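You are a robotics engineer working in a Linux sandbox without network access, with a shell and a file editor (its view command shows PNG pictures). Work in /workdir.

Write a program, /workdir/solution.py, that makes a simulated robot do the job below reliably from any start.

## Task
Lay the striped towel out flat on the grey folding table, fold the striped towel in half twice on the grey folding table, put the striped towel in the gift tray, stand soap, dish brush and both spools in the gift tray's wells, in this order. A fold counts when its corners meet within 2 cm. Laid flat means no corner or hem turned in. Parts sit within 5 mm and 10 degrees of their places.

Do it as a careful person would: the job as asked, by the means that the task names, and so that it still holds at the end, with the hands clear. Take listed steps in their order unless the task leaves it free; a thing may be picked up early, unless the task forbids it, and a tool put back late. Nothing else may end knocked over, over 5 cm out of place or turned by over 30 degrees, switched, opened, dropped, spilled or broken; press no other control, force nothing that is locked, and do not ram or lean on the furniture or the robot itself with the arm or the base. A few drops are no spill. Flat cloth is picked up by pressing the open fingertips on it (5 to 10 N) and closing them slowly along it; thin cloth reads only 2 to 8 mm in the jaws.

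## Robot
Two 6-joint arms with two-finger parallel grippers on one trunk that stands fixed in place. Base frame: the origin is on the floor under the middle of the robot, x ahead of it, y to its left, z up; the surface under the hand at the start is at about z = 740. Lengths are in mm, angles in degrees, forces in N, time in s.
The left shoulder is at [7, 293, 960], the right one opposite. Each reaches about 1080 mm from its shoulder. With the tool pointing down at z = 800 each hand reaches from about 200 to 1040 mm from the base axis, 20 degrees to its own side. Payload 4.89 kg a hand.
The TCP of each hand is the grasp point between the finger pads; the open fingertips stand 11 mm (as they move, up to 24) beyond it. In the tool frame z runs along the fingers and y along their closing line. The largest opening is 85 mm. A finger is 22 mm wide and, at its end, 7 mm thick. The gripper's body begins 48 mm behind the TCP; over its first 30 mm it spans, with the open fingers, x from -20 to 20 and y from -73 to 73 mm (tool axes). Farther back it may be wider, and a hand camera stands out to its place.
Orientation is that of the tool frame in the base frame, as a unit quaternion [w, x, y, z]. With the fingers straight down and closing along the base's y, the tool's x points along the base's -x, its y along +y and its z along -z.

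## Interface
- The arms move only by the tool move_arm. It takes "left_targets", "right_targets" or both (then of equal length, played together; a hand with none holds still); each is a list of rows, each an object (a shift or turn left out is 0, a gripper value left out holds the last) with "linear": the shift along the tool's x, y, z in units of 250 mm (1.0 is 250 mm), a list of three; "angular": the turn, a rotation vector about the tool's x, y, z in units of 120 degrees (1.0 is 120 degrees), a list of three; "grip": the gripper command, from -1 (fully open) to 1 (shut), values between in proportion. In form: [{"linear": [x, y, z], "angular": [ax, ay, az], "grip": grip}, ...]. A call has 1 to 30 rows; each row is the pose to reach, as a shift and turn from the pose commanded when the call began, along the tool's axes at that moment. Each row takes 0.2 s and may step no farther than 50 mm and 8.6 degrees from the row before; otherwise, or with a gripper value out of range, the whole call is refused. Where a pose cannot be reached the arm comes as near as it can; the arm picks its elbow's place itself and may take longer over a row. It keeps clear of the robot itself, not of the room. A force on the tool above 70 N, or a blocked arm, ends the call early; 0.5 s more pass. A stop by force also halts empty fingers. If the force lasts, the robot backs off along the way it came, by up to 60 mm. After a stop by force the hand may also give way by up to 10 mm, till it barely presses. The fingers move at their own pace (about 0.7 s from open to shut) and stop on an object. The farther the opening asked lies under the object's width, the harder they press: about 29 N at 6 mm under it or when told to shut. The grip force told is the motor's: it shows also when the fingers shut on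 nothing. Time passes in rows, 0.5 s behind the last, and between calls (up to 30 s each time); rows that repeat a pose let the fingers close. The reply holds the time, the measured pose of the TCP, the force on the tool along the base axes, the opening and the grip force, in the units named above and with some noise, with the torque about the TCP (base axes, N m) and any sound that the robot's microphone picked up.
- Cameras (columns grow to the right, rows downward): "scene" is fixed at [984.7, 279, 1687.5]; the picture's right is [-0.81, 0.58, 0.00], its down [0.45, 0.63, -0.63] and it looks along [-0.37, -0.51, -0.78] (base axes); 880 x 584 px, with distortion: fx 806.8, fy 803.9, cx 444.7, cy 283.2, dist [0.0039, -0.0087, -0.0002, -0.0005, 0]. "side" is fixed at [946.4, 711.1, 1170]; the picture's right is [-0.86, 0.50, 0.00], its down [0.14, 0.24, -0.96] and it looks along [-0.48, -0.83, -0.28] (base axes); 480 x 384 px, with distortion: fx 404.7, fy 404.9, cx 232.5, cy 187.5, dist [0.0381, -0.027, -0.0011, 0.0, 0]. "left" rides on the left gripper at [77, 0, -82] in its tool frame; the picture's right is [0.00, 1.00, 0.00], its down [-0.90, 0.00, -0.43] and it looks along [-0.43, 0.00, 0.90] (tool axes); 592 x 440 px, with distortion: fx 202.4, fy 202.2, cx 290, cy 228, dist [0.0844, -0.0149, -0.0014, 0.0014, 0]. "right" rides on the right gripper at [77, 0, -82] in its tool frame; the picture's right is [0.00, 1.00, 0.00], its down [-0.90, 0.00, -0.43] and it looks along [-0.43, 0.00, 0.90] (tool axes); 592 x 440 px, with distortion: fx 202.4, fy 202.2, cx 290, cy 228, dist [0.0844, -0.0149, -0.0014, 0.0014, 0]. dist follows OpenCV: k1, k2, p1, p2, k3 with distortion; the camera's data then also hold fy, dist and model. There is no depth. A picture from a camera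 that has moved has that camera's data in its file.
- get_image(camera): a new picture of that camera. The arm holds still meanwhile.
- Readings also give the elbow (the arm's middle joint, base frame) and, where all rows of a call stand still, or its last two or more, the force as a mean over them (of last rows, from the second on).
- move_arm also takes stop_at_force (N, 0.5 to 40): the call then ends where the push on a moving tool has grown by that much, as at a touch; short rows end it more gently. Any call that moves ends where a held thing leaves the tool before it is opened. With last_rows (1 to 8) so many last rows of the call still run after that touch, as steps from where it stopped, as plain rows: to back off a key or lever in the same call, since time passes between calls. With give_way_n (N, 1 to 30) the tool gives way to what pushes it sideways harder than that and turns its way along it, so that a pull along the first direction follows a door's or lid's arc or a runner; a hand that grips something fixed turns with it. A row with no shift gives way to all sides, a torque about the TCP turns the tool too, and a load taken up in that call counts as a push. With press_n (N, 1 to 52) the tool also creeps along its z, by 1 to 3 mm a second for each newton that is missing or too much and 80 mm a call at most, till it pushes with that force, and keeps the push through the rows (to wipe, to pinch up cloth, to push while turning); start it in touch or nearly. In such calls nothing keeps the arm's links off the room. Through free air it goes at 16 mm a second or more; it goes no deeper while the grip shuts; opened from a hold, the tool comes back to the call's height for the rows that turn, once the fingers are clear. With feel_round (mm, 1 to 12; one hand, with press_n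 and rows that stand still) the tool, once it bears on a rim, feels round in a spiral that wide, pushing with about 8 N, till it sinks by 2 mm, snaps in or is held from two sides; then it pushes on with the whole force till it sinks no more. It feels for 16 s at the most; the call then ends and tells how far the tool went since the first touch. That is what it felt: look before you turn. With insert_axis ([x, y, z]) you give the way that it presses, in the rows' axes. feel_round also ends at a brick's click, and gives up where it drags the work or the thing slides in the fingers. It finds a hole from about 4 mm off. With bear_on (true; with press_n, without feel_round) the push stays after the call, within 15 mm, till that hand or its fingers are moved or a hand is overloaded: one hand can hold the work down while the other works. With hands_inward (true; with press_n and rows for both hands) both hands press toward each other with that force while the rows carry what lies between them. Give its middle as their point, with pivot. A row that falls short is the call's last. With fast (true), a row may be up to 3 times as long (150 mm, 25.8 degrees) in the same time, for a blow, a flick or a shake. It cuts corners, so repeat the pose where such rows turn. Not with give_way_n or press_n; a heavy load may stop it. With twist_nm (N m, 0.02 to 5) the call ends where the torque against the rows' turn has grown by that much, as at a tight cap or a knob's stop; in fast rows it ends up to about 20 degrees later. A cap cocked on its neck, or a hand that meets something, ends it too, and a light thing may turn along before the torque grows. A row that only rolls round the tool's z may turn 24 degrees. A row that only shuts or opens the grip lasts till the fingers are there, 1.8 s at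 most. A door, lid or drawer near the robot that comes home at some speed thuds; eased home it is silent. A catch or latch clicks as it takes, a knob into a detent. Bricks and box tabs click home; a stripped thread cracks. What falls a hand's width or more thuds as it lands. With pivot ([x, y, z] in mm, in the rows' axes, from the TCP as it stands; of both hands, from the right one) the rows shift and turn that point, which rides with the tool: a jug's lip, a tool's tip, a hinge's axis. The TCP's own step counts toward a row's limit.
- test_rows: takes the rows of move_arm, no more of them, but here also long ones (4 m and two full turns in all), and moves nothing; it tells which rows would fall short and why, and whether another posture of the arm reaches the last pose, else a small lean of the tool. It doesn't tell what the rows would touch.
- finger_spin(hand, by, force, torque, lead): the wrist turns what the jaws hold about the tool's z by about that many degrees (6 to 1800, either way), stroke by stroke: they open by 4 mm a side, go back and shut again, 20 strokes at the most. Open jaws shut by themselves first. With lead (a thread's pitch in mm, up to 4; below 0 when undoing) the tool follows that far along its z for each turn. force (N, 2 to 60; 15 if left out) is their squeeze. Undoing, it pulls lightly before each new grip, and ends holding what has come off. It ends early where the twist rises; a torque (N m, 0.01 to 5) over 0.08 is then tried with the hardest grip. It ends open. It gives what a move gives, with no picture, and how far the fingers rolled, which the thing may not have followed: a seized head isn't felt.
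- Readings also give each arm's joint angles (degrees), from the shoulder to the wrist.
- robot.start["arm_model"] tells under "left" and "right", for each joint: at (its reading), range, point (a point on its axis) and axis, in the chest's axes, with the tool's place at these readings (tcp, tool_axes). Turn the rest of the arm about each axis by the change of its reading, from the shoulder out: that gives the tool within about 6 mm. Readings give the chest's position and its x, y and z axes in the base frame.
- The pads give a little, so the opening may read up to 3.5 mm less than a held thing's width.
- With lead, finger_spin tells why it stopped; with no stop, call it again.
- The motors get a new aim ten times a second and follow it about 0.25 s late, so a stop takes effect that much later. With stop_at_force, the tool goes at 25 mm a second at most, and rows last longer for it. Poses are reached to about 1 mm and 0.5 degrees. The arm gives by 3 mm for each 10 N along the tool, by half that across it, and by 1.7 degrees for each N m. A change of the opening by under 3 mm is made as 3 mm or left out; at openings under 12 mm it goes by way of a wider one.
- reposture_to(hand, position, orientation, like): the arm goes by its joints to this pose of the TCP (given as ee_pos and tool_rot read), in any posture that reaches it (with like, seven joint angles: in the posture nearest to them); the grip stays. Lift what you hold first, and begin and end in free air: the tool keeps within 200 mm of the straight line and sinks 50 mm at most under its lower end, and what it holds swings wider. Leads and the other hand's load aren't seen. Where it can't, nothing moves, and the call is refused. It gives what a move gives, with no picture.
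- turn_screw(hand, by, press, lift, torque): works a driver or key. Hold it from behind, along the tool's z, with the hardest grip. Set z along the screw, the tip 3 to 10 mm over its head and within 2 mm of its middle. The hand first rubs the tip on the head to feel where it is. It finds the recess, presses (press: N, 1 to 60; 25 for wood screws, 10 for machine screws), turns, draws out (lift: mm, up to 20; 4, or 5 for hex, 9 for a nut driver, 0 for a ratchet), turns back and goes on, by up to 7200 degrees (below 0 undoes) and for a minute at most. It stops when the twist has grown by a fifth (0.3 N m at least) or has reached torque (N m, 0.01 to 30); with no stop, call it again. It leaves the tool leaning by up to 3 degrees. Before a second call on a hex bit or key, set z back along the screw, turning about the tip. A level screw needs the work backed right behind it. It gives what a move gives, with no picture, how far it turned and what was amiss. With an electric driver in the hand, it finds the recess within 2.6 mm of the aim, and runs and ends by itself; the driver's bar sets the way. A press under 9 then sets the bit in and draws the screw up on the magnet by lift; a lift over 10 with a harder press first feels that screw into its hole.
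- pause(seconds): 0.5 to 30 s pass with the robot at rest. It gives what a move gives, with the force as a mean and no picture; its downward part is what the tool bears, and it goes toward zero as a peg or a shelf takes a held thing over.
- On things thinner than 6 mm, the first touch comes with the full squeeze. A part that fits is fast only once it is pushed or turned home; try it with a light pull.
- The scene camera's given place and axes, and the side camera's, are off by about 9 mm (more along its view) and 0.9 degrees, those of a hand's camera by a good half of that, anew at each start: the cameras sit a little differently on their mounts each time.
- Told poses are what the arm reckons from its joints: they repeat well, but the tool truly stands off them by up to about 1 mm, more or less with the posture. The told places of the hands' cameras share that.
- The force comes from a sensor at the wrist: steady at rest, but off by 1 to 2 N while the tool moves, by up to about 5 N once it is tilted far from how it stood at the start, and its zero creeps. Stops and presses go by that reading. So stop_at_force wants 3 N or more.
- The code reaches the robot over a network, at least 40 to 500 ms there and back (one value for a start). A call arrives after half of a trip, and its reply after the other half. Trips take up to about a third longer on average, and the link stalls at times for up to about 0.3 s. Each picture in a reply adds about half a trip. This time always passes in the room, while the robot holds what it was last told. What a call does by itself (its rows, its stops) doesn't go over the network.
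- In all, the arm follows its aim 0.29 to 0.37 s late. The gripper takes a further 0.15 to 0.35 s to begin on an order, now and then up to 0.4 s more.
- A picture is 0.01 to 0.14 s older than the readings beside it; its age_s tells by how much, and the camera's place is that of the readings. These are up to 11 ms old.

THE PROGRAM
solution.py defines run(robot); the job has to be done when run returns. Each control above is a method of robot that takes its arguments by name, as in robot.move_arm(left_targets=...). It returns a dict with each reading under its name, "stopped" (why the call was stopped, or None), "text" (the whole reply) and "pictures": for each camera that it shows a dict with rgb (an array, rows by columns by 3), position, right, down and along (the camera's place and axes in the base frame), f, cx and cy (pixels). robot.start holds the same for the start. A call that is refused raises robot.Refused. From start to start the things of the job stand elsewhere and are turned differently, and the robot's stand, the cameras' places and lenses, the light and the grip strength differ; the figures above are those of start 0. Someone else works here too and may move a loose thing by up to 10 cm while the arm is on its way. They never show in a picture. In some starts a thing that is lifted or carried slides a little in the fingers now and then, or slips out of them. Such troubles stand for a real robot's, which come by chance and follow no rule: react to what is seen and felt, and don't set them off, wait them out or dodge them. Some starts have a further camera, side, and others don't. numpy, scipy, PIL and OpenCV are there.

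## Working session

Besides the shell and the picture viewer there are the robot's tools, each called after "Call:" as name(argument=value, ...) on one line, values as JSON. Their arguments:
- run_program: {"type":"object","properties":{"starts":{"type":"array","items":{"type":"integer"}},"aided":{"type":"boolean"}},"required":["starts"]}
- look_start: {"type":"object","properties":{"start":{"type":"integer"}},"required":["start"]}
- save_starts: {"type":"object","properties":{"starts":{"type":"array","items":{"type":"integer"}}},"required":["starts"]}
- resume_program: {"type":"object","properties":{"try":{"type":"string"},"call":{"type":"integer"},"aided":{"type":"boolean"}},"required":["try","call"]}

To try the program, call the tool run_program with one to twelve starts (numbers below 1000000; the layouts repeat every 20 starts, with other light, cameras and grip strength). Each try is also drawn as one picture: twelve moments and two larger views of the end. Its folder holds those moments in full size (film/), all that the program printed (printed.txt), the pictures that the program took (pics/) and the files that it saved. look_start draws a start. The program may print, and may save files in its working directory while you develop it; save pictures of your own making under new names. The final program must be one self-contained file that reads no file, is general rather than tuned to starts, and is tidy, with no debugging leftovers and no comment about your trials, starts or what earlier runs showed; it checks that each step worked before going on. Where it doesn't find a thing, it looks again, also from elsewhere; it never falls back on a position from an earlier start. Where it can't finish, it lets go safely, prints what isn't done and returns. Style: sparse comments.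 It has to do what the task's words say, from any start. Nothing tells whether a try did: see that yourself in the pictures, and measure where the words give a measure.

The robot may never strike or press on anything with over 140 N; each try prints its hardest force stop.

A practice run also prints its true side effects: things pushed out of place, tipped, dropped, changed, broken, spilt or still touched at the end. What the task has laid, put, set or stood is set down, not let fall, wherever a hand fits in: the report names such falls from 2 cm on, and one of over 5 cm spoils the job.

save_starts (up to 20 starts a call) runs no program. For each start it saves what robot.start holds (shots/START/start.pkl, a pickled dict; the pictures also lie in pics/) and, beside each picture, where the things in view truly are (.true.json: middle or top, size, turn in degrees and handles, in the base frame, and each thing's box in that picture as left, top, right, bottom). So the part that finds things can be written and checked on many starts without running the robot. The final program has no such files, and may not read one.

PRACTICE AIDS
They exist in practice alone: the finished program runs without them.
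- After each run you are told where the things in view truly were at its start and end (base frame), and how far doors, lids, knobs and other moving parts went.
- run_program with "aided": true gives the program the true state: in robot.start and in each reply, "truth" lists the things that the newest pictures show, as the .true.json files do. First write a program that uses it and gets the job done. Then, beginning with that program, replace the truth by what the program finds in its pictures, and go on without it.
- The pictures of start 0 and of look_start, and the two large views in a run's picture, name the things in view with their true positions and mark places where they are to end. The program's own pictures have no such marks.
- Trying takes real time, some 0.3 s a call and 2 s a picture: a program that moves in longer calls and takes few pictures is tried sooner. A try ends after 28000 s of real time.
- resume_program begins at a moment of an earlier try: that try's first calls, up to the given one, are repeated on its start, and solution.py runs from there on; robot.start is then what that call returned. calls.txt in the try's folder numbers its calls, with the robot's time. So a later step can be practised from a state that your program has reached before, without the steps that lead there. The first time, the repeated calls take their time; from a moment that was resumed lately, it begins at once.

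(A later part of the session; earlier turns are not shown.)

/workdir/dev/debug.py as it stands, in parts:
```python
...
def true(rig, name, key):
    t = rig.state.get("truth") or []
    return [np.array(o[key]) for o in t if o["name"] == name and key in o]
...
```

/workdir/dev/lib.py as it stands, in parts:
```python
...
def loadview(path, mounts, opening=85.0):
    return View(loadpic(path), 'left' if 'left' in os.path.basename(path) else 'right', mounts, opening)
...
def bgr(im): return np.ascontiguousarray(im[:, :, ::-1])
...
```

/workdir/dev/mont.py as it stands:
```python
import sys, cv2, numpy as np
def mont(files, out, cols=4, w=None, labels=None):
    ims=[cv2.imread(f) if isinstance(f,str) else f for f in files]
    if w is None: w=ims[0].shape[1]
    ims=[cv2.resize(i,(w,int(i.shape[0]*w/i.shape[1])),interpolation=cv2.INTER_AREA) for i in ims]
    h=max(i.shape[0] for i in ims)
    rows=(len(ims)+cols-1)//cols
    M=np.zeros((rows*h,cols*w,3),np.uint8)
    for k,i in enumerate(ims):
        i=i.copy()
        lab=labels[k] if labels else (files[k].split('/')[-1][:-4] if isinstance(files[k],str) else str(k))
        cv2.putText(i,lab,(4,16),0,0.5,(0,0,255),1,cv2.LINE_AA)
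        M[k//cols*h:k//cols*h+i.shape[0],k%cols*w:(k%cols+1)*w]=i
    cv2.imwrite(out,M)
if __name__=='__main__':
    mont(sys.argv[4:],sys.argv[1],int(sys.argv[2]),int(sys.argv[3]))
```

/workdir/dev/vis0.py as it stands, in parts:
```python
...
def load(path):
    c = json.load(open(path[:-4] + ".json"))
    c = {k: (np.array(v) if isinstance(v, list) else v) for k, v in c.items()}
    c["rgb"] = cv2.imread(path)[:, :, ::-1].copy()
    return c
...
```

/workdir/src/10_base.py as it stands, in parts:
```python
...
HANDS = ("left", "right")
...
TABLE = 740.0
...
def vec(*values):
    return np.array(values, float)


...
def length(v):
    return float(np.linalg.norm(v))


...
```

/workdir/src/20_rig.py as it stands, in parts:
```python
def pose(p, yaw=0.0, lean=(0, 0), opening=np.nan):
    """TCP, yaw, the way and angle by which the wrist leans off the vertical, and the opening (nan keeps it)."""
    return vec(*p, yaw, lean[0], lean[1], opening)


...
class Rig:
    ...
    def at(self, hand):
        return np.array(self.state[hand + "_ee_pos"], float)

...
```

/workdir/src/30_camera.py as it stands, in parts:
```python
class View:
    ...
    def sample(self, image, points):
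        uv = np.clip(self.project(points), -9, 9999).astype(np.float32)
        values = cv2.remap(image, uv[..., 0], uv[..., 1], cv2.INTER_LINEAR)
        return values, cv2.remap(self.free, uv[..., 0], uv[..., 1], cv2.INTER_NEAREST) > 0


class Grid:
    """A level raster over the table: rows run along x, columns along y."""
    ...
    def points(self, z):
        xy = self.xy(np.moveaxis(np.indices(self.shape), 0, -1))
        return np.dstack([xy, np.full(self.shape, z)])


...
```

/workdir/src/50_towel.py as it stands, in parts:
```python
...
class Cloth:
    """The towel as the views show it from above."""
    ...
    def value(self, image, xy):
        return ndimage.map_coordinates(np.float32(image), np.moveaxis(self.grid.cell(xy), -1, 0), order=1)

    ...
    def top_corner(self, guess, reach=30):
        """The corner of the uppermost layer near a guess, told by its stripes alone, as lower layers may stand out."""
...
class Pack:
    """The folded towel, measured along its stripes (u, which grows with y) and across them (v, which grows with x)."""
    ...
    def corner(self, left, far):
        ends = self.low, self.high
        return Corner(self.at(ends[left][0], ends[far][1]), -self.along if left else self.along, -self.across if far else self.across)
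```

View /workdir/view/f1.png

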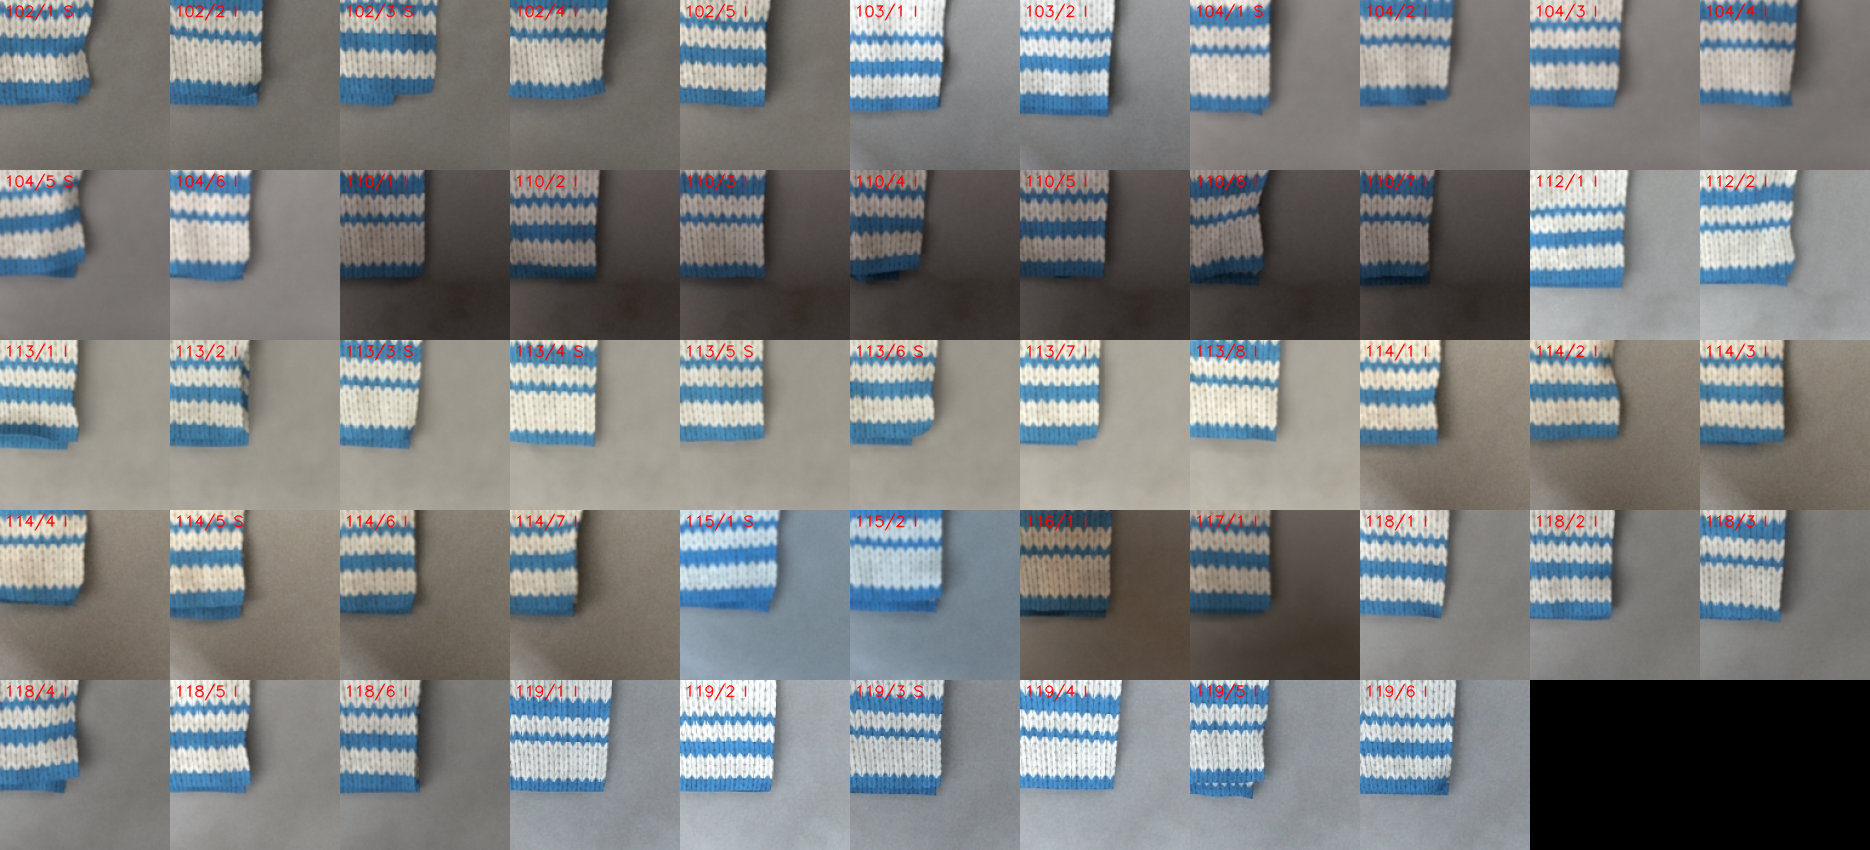

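View /workdir/view/f2.png

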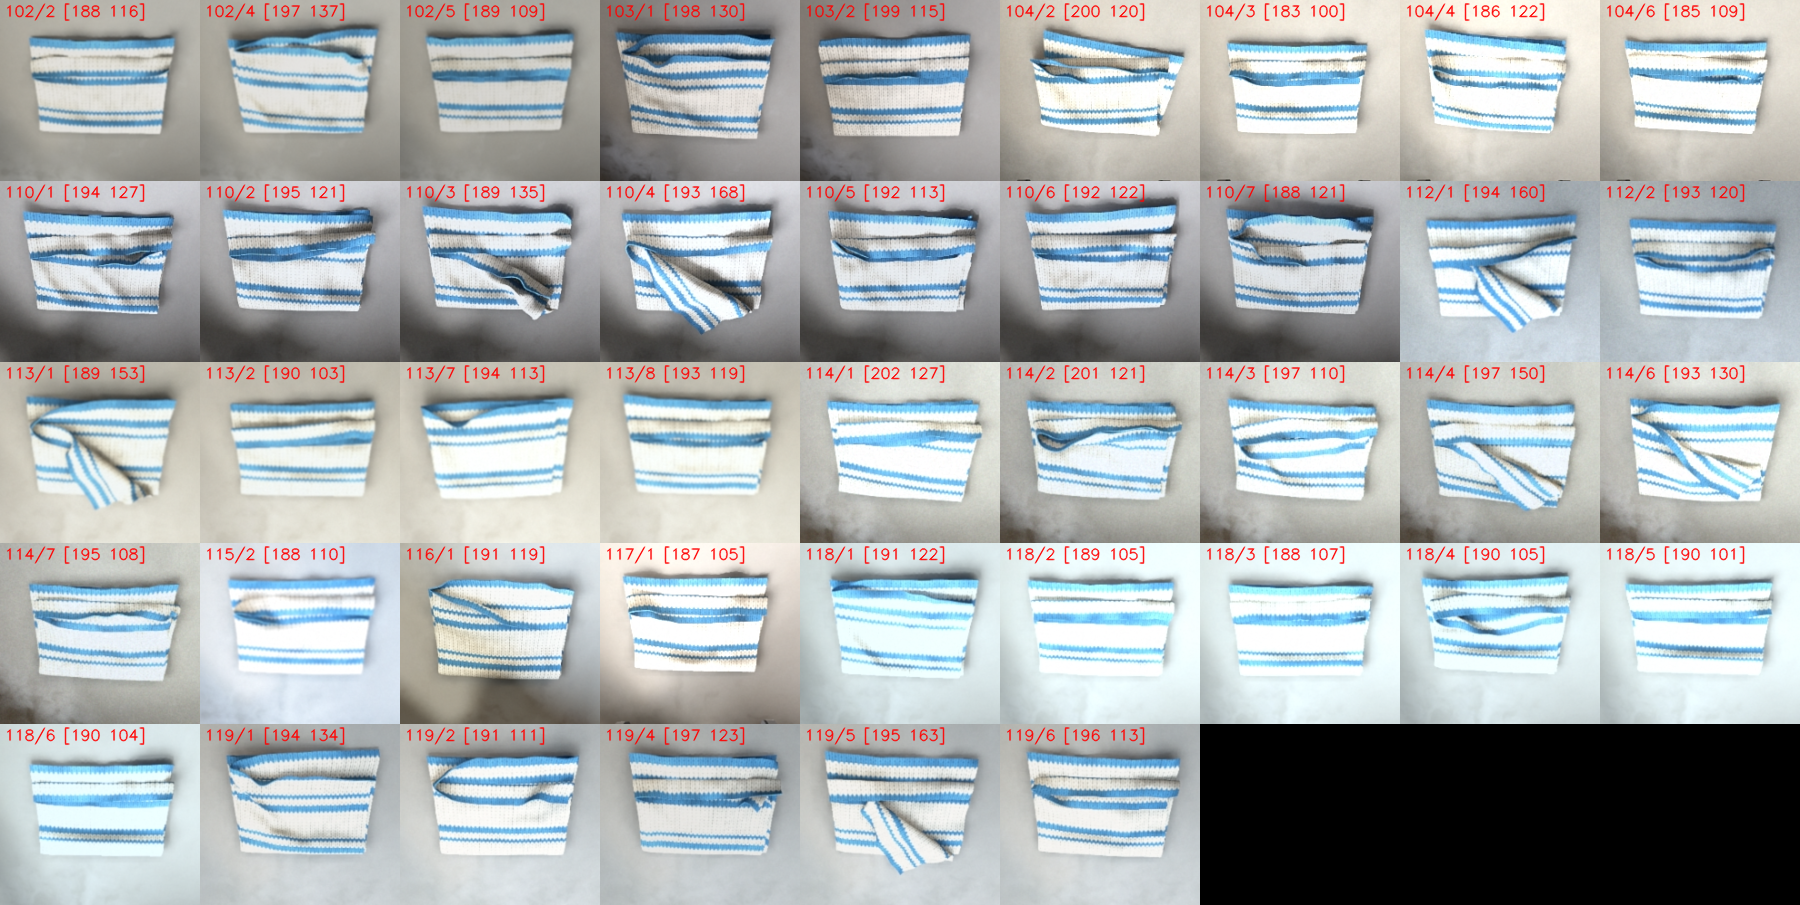

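```bash
cd /workdir; cat > /tmp/s.py <<'E'
exec(open('/workdir/dev/lib.py').read())
S=pickle.load(open('/tmp/seq.pkl','rb')); M={h:np.zeros(6) for h in HANDS}
s,n0,n1,out=sys.argv[1],int(sys.argv[2]),int(sys.argv[3]),sys.argv[4]
P=S[s]; ims=[];labs=[]
for k,(n,f,p,a,t) in enumerate(P[:-1]):
    if n0<n<n1 and 'left' in f and p[2]>1085 and P[k+1][0]==n+1 and n-P[k-1][0]>3 or (n0<n<n1 and 'left' in f and p[2]>1085 and P[k+1][0]==n+1 and P[k-1][2][2]<1080):
        g=Grid(p[:2]-(42,100),vec(270,330),3); im=np.zeros((*g.shape,3),np.uint8); best=np.zeros(g.shape); Q=g.points(742)
        for v in (loadview(f,M),loadview(P[k+1][1],M)):
            t_,sn=v.sample(v.rgb,Q); near=sn/np.linalg.norm(Q-v.pose()[0],axis=2); im[near>best]=t_[near>best]; best=np.maximum(best,near)
        ims.append(bgr(im)); labs.append('%d %s'%(n,t))
print(len(ims)); mont(ims[:72],out,9,210,labs[:72])
E
python3 /tmp/s.py 117 240 3000 view/s1.png; python3 - <<'E'
import json
for n in range(20):
    T=json.load(open(f'/workdir/shots/{n}/pics/000_scene.true.json'))['things']
    if n==0: print([(t['name'],list(t)) for t in T if 'tray' in t['name'] or 'towel' in t['name'] or 'spool' in t['name']])
    g=lambda t:[t[k] for k in ('centre','top','middle','top_centre') if k in t][0]
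    tr=[t for t in T if 'tray' in t['name']][0]
    print(n,[round(x) for x in g(tr)[:2]],[(t['name'][-5:],round(g(t)[0]-g(tr)[0]),round(g(t)[1]-g(tr)[1])) for t in T if t['name'] in('round soap','dish brush','yarn spool','striped towel')])
E
```

```text
106
[('striped towel', ['name', 'centre', 'corners', 'top_z', 'own_corners', 'lies_open', 'box']), ('gift tray', ['name', 'top', 'size', 'yaw']), ('yarn spool', ['name', 'centre', 'size', 'yaw', 'tilt', 'foot_top_z', 'box']), ('yarn spool', ['name', 'centre', 'size', 'yaw', 'tilt', 'foot_top_z', 'box']), ('gift tray', ['name', 'centre', 'size', 'yaw', 'tilt', 'foot_top_z', 'box'])]
0 [508, -312] [('towel', 50, 298), (' soap', 22, -188), ('brush', 337, -171), ('spool', 159, -228), ('spool', 357, -44)]
1 [558, -262] [('towel', 25, 299), (' soap', 224, -122), ('brush', 139, -227), ('spool', -48, -256), ('spool', 10, -217)]
2 [508, -312] [('towel', 29, 327), (' soap', 241, -256), ('brush', 93, -274), ('spool', 19, -188), ('spool', 386, -11)]
3 [608, -262] [('towel', 57, 264), (' soap', 201, -196), ('brush', -22, -227), ('spool', -101, -221), ('spool', 120, -225)]
4 [508, -262] [('towel', -20, 283), (' soap', 253, -167), ('brush', 157, -239), ('spool', -118, -212), ('spool', 1, -232)]
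5 [558, -262] [('towel', 55, 315), (' soap', 264, -173), ('brush', 25, -179), ('spool', -41, -283), ('spool', 192, -166)]
6 [508, -262] [('towel', -35, 339), (' soap', 177, -262), ('brush', 49, -233), ('spool', -83, -254), ('spool', -136, -173)]
7 [458, -312] [('towel', -11, 329), (' soap', 140, -275), ('brush', 38, -252), ('spool', -71, -188), ('spool', 310, -96)]
8 [558, -262] [('towel', 38, 365), (' soap', 142, -199), ('brush', 67, -226), ('spool', -21, -245), ('spool', -99, -159)]
9 [558, -262] [('towel', 21, 241), (' soap', 302, -210), ('brush', 216, -210), ('spool', 63, -195), ('spool', -133, -245)]
10 [608, -262] [('towel', 71, 285), (' soap', 113, -193), ('brush', 26, -189), ('spool', -133, -162), ('spool', 209, -153)]
11 [508, -262] [('towel', 10, 268), (' soap', 228, -212), ('brush', 10, -270), ('spool', -125, -194), ('spool', -6, -191)]
12 [558, -312] [('towel', -57, 256), (' soap', 187, -200), ('brush', -111, -177), ('spool', -33, -238), ('spool', 301, -229)]
13 [558, -362] [('towel', 53, 344), (' soap', 279, -87), ('brush', 337, -171), ('spool', 171, -223), ('spool', 44, -235)]
14 [458, -262] [('towel', 63, 312), (' soap', 152, -204), ('brush', 241, -8), ('spool', 66, -204), ('spool', -14, -245)]
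15 [508, -262] [('towel', 25, 304), (' soap', 4, -265), ('brush', 304, -10), ('spool', 98, -175), ('spool', 270, -127)]
16 [408, -262] [('towel', -28, 359), (' soap', 317, -226), ('brush', -64, -184), ('spool', 271, -148), ('spool', 107, -217)]
17 [508, -262] [('towel', 32, 375), (' soap', 295, -212), ('brush', -110, -171), ('spool', -74, -272), ('spool', 66, -166)]
18 [558, -312] [('towel', 5, 351), (' soap', 52, -270), ('brush', -7, -182), ('spool', -137, -78), ('spool', 204, -219)]
19 [458, -312] [('towel', -6, 349), (' soap', 262, -10), ('brush', -27, -273), ('spool', 38, -161), ('spool', 123, -182)]
```

View /workdir/view/s1.png

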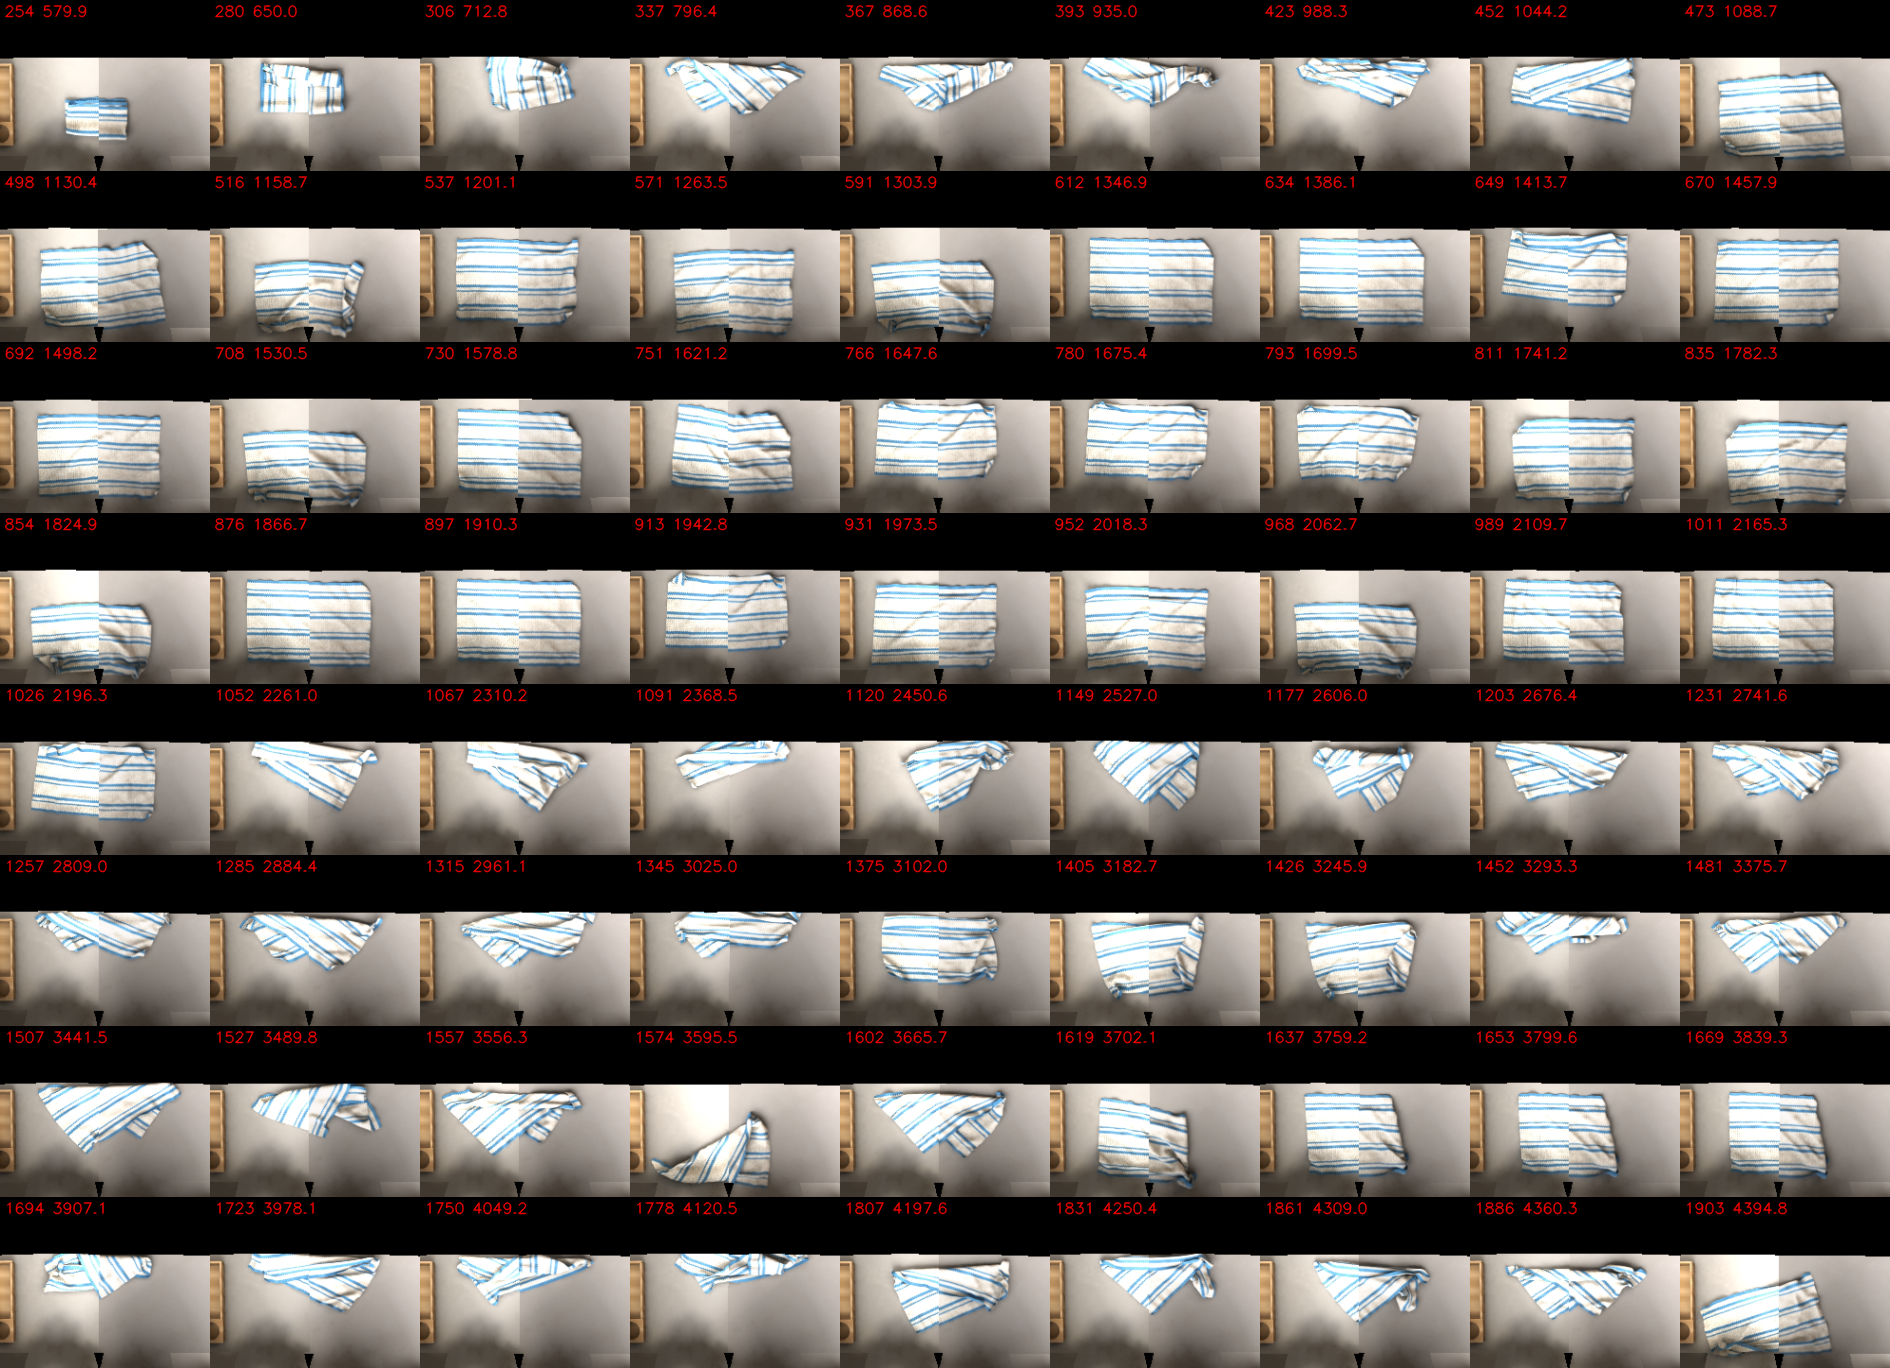

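```bash
cd /workdir; cat > /tmp/c.py <<'E'
exec(open('/workdir/dev/lib.py').read())
S=pickle.load(open('/tmp/seq.pkl','rb'))
s,n0,n1,out=sys.argv[1],int(sys.argv[2]),int(sys.argv[3]),sys.argv[4]
P=[q for q in S[s] if n0<q[0]<n1 and q[2][2]<909]
mont([cv2.imread(f)[60:250,195:385] for n,f,p,a,t in P][:80],out,8,190,['%d %s %s'%(n,f.split('_')[-1][0],t) for n,f,p,a,t in P][:80]); print(len(P))
E
python3 /tmp/c.py 117 500 1030 view/c1.png
```

```text
68
```

View /workdir/view/c1.png

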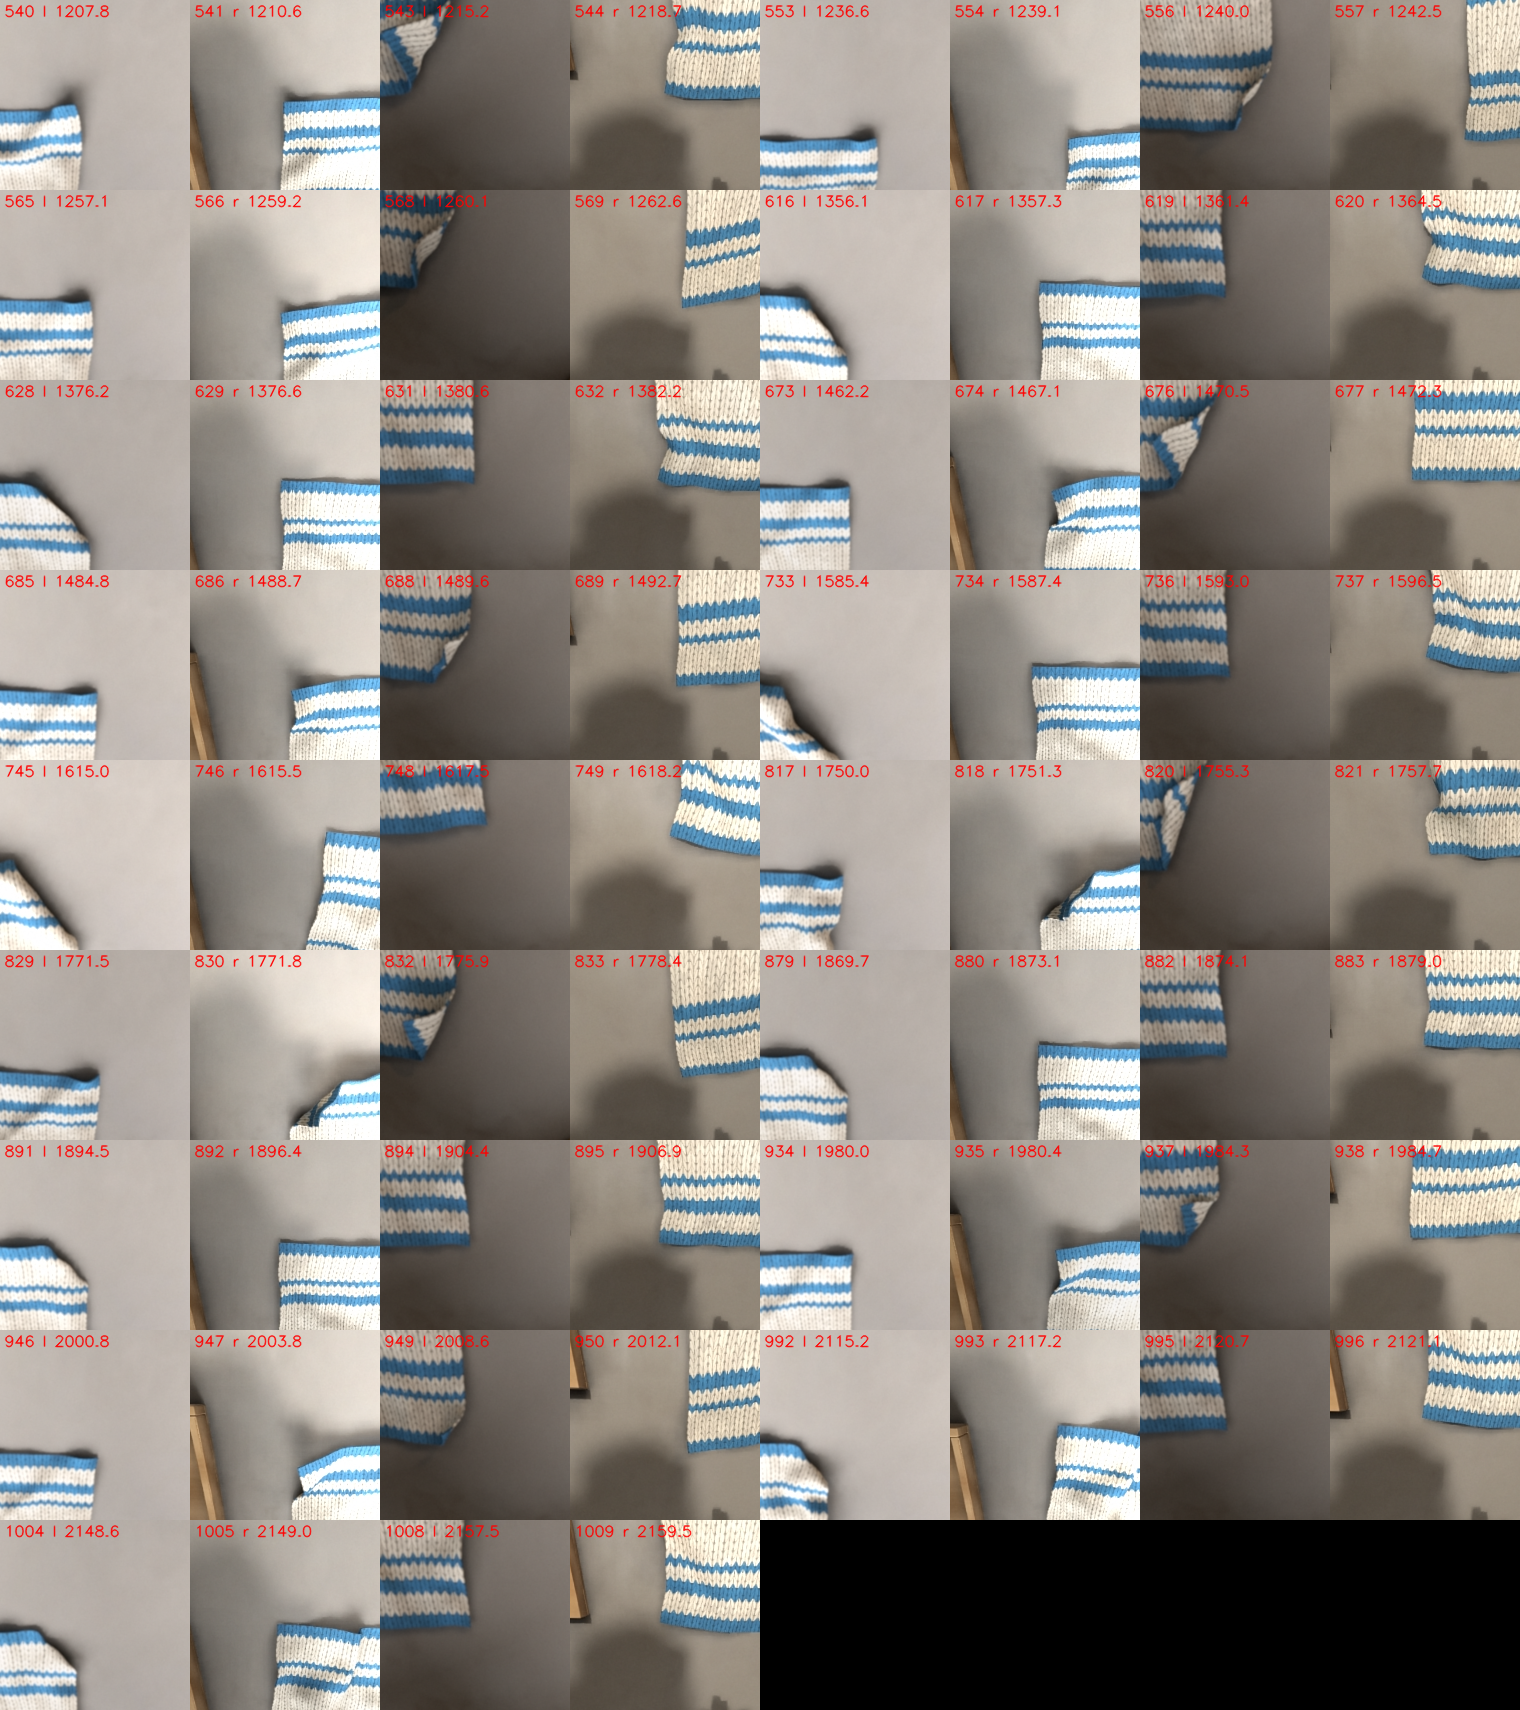

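```bash
cd /workdir; python3 - <<'E'
import pickle,os,time,numpy as np
S=pickle.load(open('/tmp/seq.pkl','rb'))
t0=min(os.path.getmtime(P[0][1]) for P in S.values())
for s,P in S.items():
    print(s,[(int(t),int((os.path.getmtime(f)-t0)/60)) for n,f,p,a,t in P[::max(1,len(P)//9)] if t])
E
python3 /tmp/s.py 118 2200 2400 view/s2.png;  python3 /tmp/s.py 118 870 1300 view/s3.png; python3 /tmp/s.py 113 760 1100 view/s4.png; python3 - <<'E'
import cv2,numpy as np
I=[cv2.imread('/workdir/view/s%d.png'%k) for k in (2,3,4)]
cv2.imwrite('/workdir/view/s5.png',np.vstack(I))
E
sed -n '2226,2367p' runs/084_start118/calls.txt | awk '{printf "%s:%s:%s ", $1,$2,substr($4,1,3)}'
```

```text
102 [(3, 0), (645, 0), (1331, 0), (2043, 0), (2745, 0), (3467, 0), (4166, 0), (4736, 0), (5396, 0)]
103 [(2, 0), (173, 0), (362, 0), (465, 0), (676, 0), (848, 0), (948, 0), (1088, 0), (1169, 0)]
104 [(2, 0), (428, 0), (901, 0), (1229, 0), (1649, 0), (1941, 0), (2668, 0), (3029, 0), (3387, 0)]
110 [(2, 0), (702, 0), (1464, 0), (2216, 0), (2799, 0), (3455, 0), (4190, 0), (5068, 0), (5701, 0)]
112 [(2, 0), (202, 0), (364, 0), (590, 0), (795, 0), (961, 0), (1119, 0), (1272, 0), (1495, 0)]
113 [(2, 0), (538, 0), (960, 0), (1561, 0), (2034, 0), (2427, 0), (2986, 0), (3536, 0), (3838, 0)]
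114 [(2, 0), (630, 0), (1408, 0), (1955, 0), (2627, 0), (2990, 0), (3713, 0), (4226, 0), (4885, 0)]
115 [(2, 0), (218, 0), (340, 0), (580, 0), (812, 0), (1031, 0), (1117, 0), (1237, 0), (1426, 0)]
116 [(2, 0), (44, 0), (226, 0), (320, 0), (362, 0), (439, 0), (506, 0), (654, 0), (731, 0)]
117 [(3, 0), (802, 0), (1376, 0), (1869, 0), (2678, 0), (3803, 0), (4631, 0), (5009, 0), (5426, 0)]
118 [(3, 0), (604, 0), (1196, 0), (1670, 0), (2410, 0), (2809, 0), (3286, 0), (3756, 0), (4179, 0)]
119 [(2, 0), (424, 0), (986, 0), (1420, 0), (1854, 0), (2210, 0), (2552, 0), (3126, 0), (3545, 0)]
8
18
13
2226:4080.9:get 2227:4081.1:get 2228:4086.3:mov 2229:4088.7:mov 2230:4091.8:mov 2231:4092.9:mov 2232:4095.0:mov 2233:4096.9:mov 2234:4097.0:get 2235:4099.1:mov 2236:4099.2:get 2237:4099.3:get 2238:4101.8:mov 2239:4101.9:get 2240:4102.0:get 2241:4103.6:mov 2242:4103.6:get 2243:4103.8:get 2244:4106.9:mov 2245:4106.9:get 2246:4107.1:get 2247:4109.2:mov 2248:4109.2:get 2249:4109.4:get 2250:4111.4:mov 2251:4111.4:get 2252:4111.6:get 2253:4114.0:mov 2254:4114.1:get 2255:4117.6:mov 2256:4117.7:get 2257:4117.8:get 2258:4121.0:mov 2259:4121.1:get 2260:4121.2:get 2261:4123.6:mov 2262:4123.7:get 2263:4123.8:get 2264:4127.0:mov 2265:4127.1:get 2266:4127.2:get 2267:4130.0:mov 2268:4130.0:get 2269:4130.2:get 2270:4133.0:mov 2271:4133.1:get 2272:4133.2:get 2273:4137.6:mov 2274:4139.1:mov 2275:4141.6:mov 2276:4143.3:mov 2277:4145.2:mov 2278:4147.1:mov 2279:4147.2:get 2280:4149.4:mov 2281:4149.4:get 2282:4149.6:get 2283:4152.7:mov 2284:4152.8:get 2285:4152.9:get 2286:4155.3:mov 2287:4155.4:get 2288:4155.5:get 2289:4158.6:mov 2290:4158.7:get 2291:4158.8:get 2292:4161.6:mov 2293:4161.7:get 2294:4161.9:get 2295:4164.9:mov 2296:4165.0:get 2297:4165.1:get 2298:4167.6:mov 2299:4167.6:get 2300:4170.1:mov 2301:4170.2:get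 2302:4170.4:get 2303:4173.5:mov 2304:4173.6:get 2305:4173.7:get 2306:4176.1:mov 2307:4176.2:get 2308:4176.3:get 2309:4179.4:mov 2310:4179.5:get 2311:4179.6:get 2312:4182.4:mov 2313:4182.4:get 2314:4182.6:get 2315:4185.4:mov 2316:4185.5:get 2317:4185.6:get 2318:4191.0:mov 2319:4193.4:mov 2320:4195.7:mov 2321:4196.8:mov 2322:4199.9:mov 2323:4201.8:mov 2324:4201.9:get 2325:4204.0:mov 2326:4204.1:get 2327:4204.2:get 2328:4207.4:mov 2329:4207.5:get 2330:4207.6:get 2331:4210.0:mov 2332:4210.1:get 2333:4210.2:get 2334:4213.3:mov 2335:4213.4:get 2336:4213.5:get 2337:4216.3:mov 2338:4216.4:get 2339:4216.5:get 2340:4219.4:mov 2341:4219.4:get 2342:4219.6:get 2343:4222.9:mov 2344:4222.9:get 2345:4225.4:mov 2346:4225.5:get 2347:4225.6:get 2348:4228.1:mov 2349:4228.1:get 2350:4228.3:get 2351:4230.7:mov 2352:4230.8:get 2353:4230.9:get 2354:4234.0:mov 2355:4234.1:get 2356:4234.2:get 2357:4237.0:mov 2358:4237.1:get 2359:4237.2:get 2360:4240.0:mov 2361:4240.1:get 2362:4240.2:get 2363:4245.4:mov 2364:4247.2:mov 2365:4249.9:mov 2366:4251.0:mov 2367:4252.9:mov 
```

View /workdir/view/s5.png

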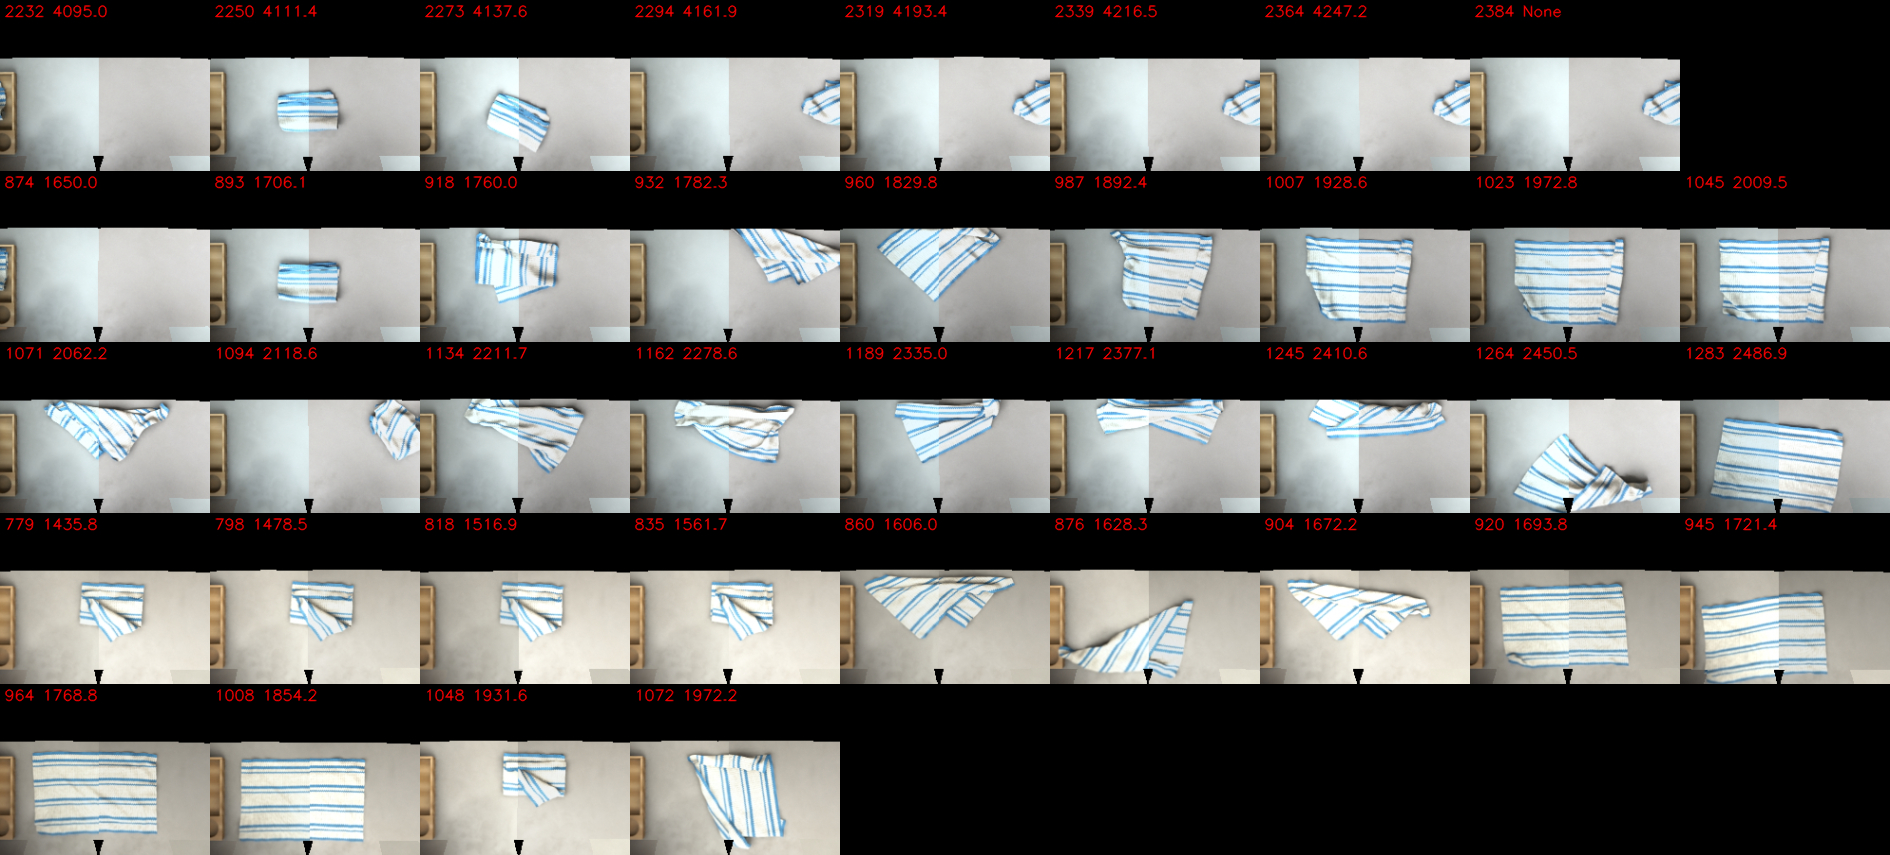

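```bash
cd /workdir; cat > /tmp/d.py <<'E'
exec(open('/workdir/dev/lib.py').read())
S=pickle.load(open('/tmp/seq.pkl','rb')); M={h:np.zeros(6) for h in HANDS}
def slant(pk):
    u,v=np.meshgrid(np.arange(pk.low[0]+15,pk.high[0]-15,2.),np.arange(pk.low[1]+60,pk.high[1],2.))
    b=ndimage.gaussian_filter(pk.cloth.value(pk.cloth.blue,pk.at(u,v)),1)
    gv,gu=np.gradient(b)
    return (gu**2).sum()/((gv**2).sum()+1e-6)
for s,P in S.items():
    att=0
    for k,(n,f,p,a,t) in enumerate(P[:-3]):
        if a[1]<-0.3 and 905<p[2]<945 and n>30 and 905<P[k-1][2][2]<915 and 905<P[k-2][2][2]<915:
            att+=1
            v0=loadview(P[k-5][1],M); pk=Pack(Cloth([v0],P[k-5][2][:2]-(42,0),220,None,1,TABLE+5))
            g=pk.corner(1,1); far=Cloth([loadview(P[k-2][1],M)],g.at(20,40),100,None,1,TABLE+7).top_corner(g,20)
            c=Cloth([loadview(f,M,4)],far.at(30,40),55,None,1,TABLE+9)
            xy=c.grid.xy(np.argwhere(c.lines)); vv=(xy-far.xy)@far.inward
            out=[]
            for q in P[k+1:k+7]:
                if 1033<q[2][2]<1044:
                    cl=Cloth([loadview(q[1],M)],q[2][:2]-(42,0),220,None,1,TABLE+13)
                    if cl.area>4000: out.append('%.2f'%slant(Pack(cl)))
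                if q[2][2]>1080: break
            print(s,att,'behind',[(vv<m).sum().item() for m in (60,80,95)],'slant',*out,flush=True)
P={q[0]:q for q in S['117']}
for n in (543,556,568,676,688,820,832,937,949,818,830,0,616,628,733,745,879,891,992,1004):
    if not n: print('under'); continue
    n,f,p,a,t=P[n]; corner=p[:2]-(24.5,0); al=vec(0,-1 if 'left' in f else 1); inw=vec(1 if p[0]<600 else -1,0)
    c=Cloth([loadview(f,M)],corner,100,None,1,TABLE+2)
    cut=min(c.points-corner,key=length); L=length(cut)
    near=c.points[np.linalg.norm(c.points-corner,axis=1)<2*L+6]
    d=np.abs(c.value(c.blue,near)-c.value(c.blue,near+35*al))
    print(n,cut,len(near),'%.2f %.2f'%(d.mean(),(d>0.6).mean()))
E
python3 /tmp/d.py
```

```text
102 1 behind [0, 0, 4] slant
102 2 behind [0, 0, 51] slant 0.01 0.00 0.01
102 3 behind [0, 0, 0] slant
102 4 behind [0, 0, 0] slant 0.00
102 5 behind [0, 0, 0] slant 0.00 0.00 0.00
103 1 behind [0, 0, 0] slant 0.02 0.01 0.00
103 2 behind [0, 0, 0] slant 0.00 0.01 0.01
104 1 behind [0, 0, 0] slant
104 2 behind [0, 0, 0] slant 0.01 0.03 0.03
104 3 behind [0, 0, 0] slant 0.00 0.00 0.00
104 4 behind [0, 0, 11] slant 0.01 0.02 0.01
104 5 behind [0, 39, 148] slant
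104 6 behind [0, 0, 0] slant 0.00 0.01 0.01
110 1 behind [0, 0, 0] slant 0.01 0.01 0.01
110 2 behind [0, 0, 0] slant 0.00 0.01 0.01
110 3 behind [0, 0, 14] slant 0.14
110 4 behind [0, 0, 0] slant 0.93
110 5 behind [0, 0, 0] slant 0.00 0.01 0.00
110 6 behind [0, 0, 0] slant 0.00 0.01 0.01
110 7 behind [0, 0, 0] slant 0.01 0.01 0.01
112 1 behind [0, 29, 60] slant 0.78
112 2 behind [0, 0, 0] slant 0.01 0.01 0.01
113 1 behind [0, 0, 56] slant 1.16
113 2 behind [0, 0, 0] slant 0.00 0.00 0.00 0.01
113 3 behind [0, 0, 64] slant
113 4 behind [0, 0, 24] slant
113 5 behind [0, 0, 90] slant
113 6 behind [0, 35, 119] slant
113 7 behind [0, 0, 0] slant 0.01 0.00 0.00
113 8 behind [0, 0, 0] slant 0.00 0.01 0.00
114 1 behind [0, 0, 0] slant 0.04 0.00 0.01
114 2 behind [0, 0, 0] slant 0.02 0.01 0.01
114 3 behind [0, 0, 0] slant 0.02 0.00 0.00 0.01
114 4 behind [0, 0, 83] slant 0.39
114 5 behind [0, 50, 144] slant
114 6 behind [0, 0, 0] slant 0.35 0.27 0.25
114 7 behind [0, 0, 52] slant 0.01 0.00 0.01
115 1 behind [0, 0, 103] slant
115 2 behind [0, 0, 0] slant 0.01 0.00 0.01
116 1 behind [0, 0, 64] slant 0.01 0.01 0.01
117 1 behind [0, 0, 0] slant 0.01 0.00 0.07
118 1 behind [0, 0, 0] slant 0.01 0.01 0.02
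118 2 behind [0, 0, 0] slant 0.01 0.00 0.00 0.01
118 3 behind [0, 0, 0] slant 0.00 0.01 0.00
118 4 behind [0, 0, 0] slant 0.02 0.00 0.01
118 5 behind [0, 0, 0] slant 0.00 0.00 0.00
118 6 behind [0, 0, 0] slant 0.00 0.00 0.00 0.01
119 1 behind [0, 0, 0] slant 0.02
119 2 behind [0, 0, 0] slant 0.00 0.01 0.00
119 3 behind [0, 0, 32] slant
119 4 behind [0, 0, 0] slant 0.02 0.01 0.01
119 5 behind [0, 0, 44] slant 0.80
119 6 behind [0, 0, 0] slant 0.01 0.00 0.07
543 [-12. -12.] 807 0.34 0.28
556 [0. 0.] 109 0.00 0.00
568 [ -6. -10.] 530 0.18 0.12
676 [-1. -9.] 385 0.24 0.20
688 [ 0. -2.] 121 0.15 0.08
820 [ -9. -16.] 844 0.23 0.18
832 [  0. -12.] 633 0.13 0.08
937 [-3. -8.] 437 0.27 0.20
949 [ 0. -5.] 238 0.15 0.10
818 [55. 38.] 4224 0.29 0.23
830 [52. 60.] 3461 0.33 0.27
under
616 [ 44. -36.] 4429 0.22 0.17
628 [ 43. -37.] 4595 0.19 0.14
733 [ 49. -57.] 3271 0.29 0.23
745 [ 47. -48.] 4267 0.28 0.23
879 [ 43. -33.] 4375 0.18 0.13
891 [ 43. -32.] 4357 0.18 0.13
992 [ 53. -39.] 3917 0.26 0.22
1004 [ 53. -33.] 4349 0.21 0.16
```

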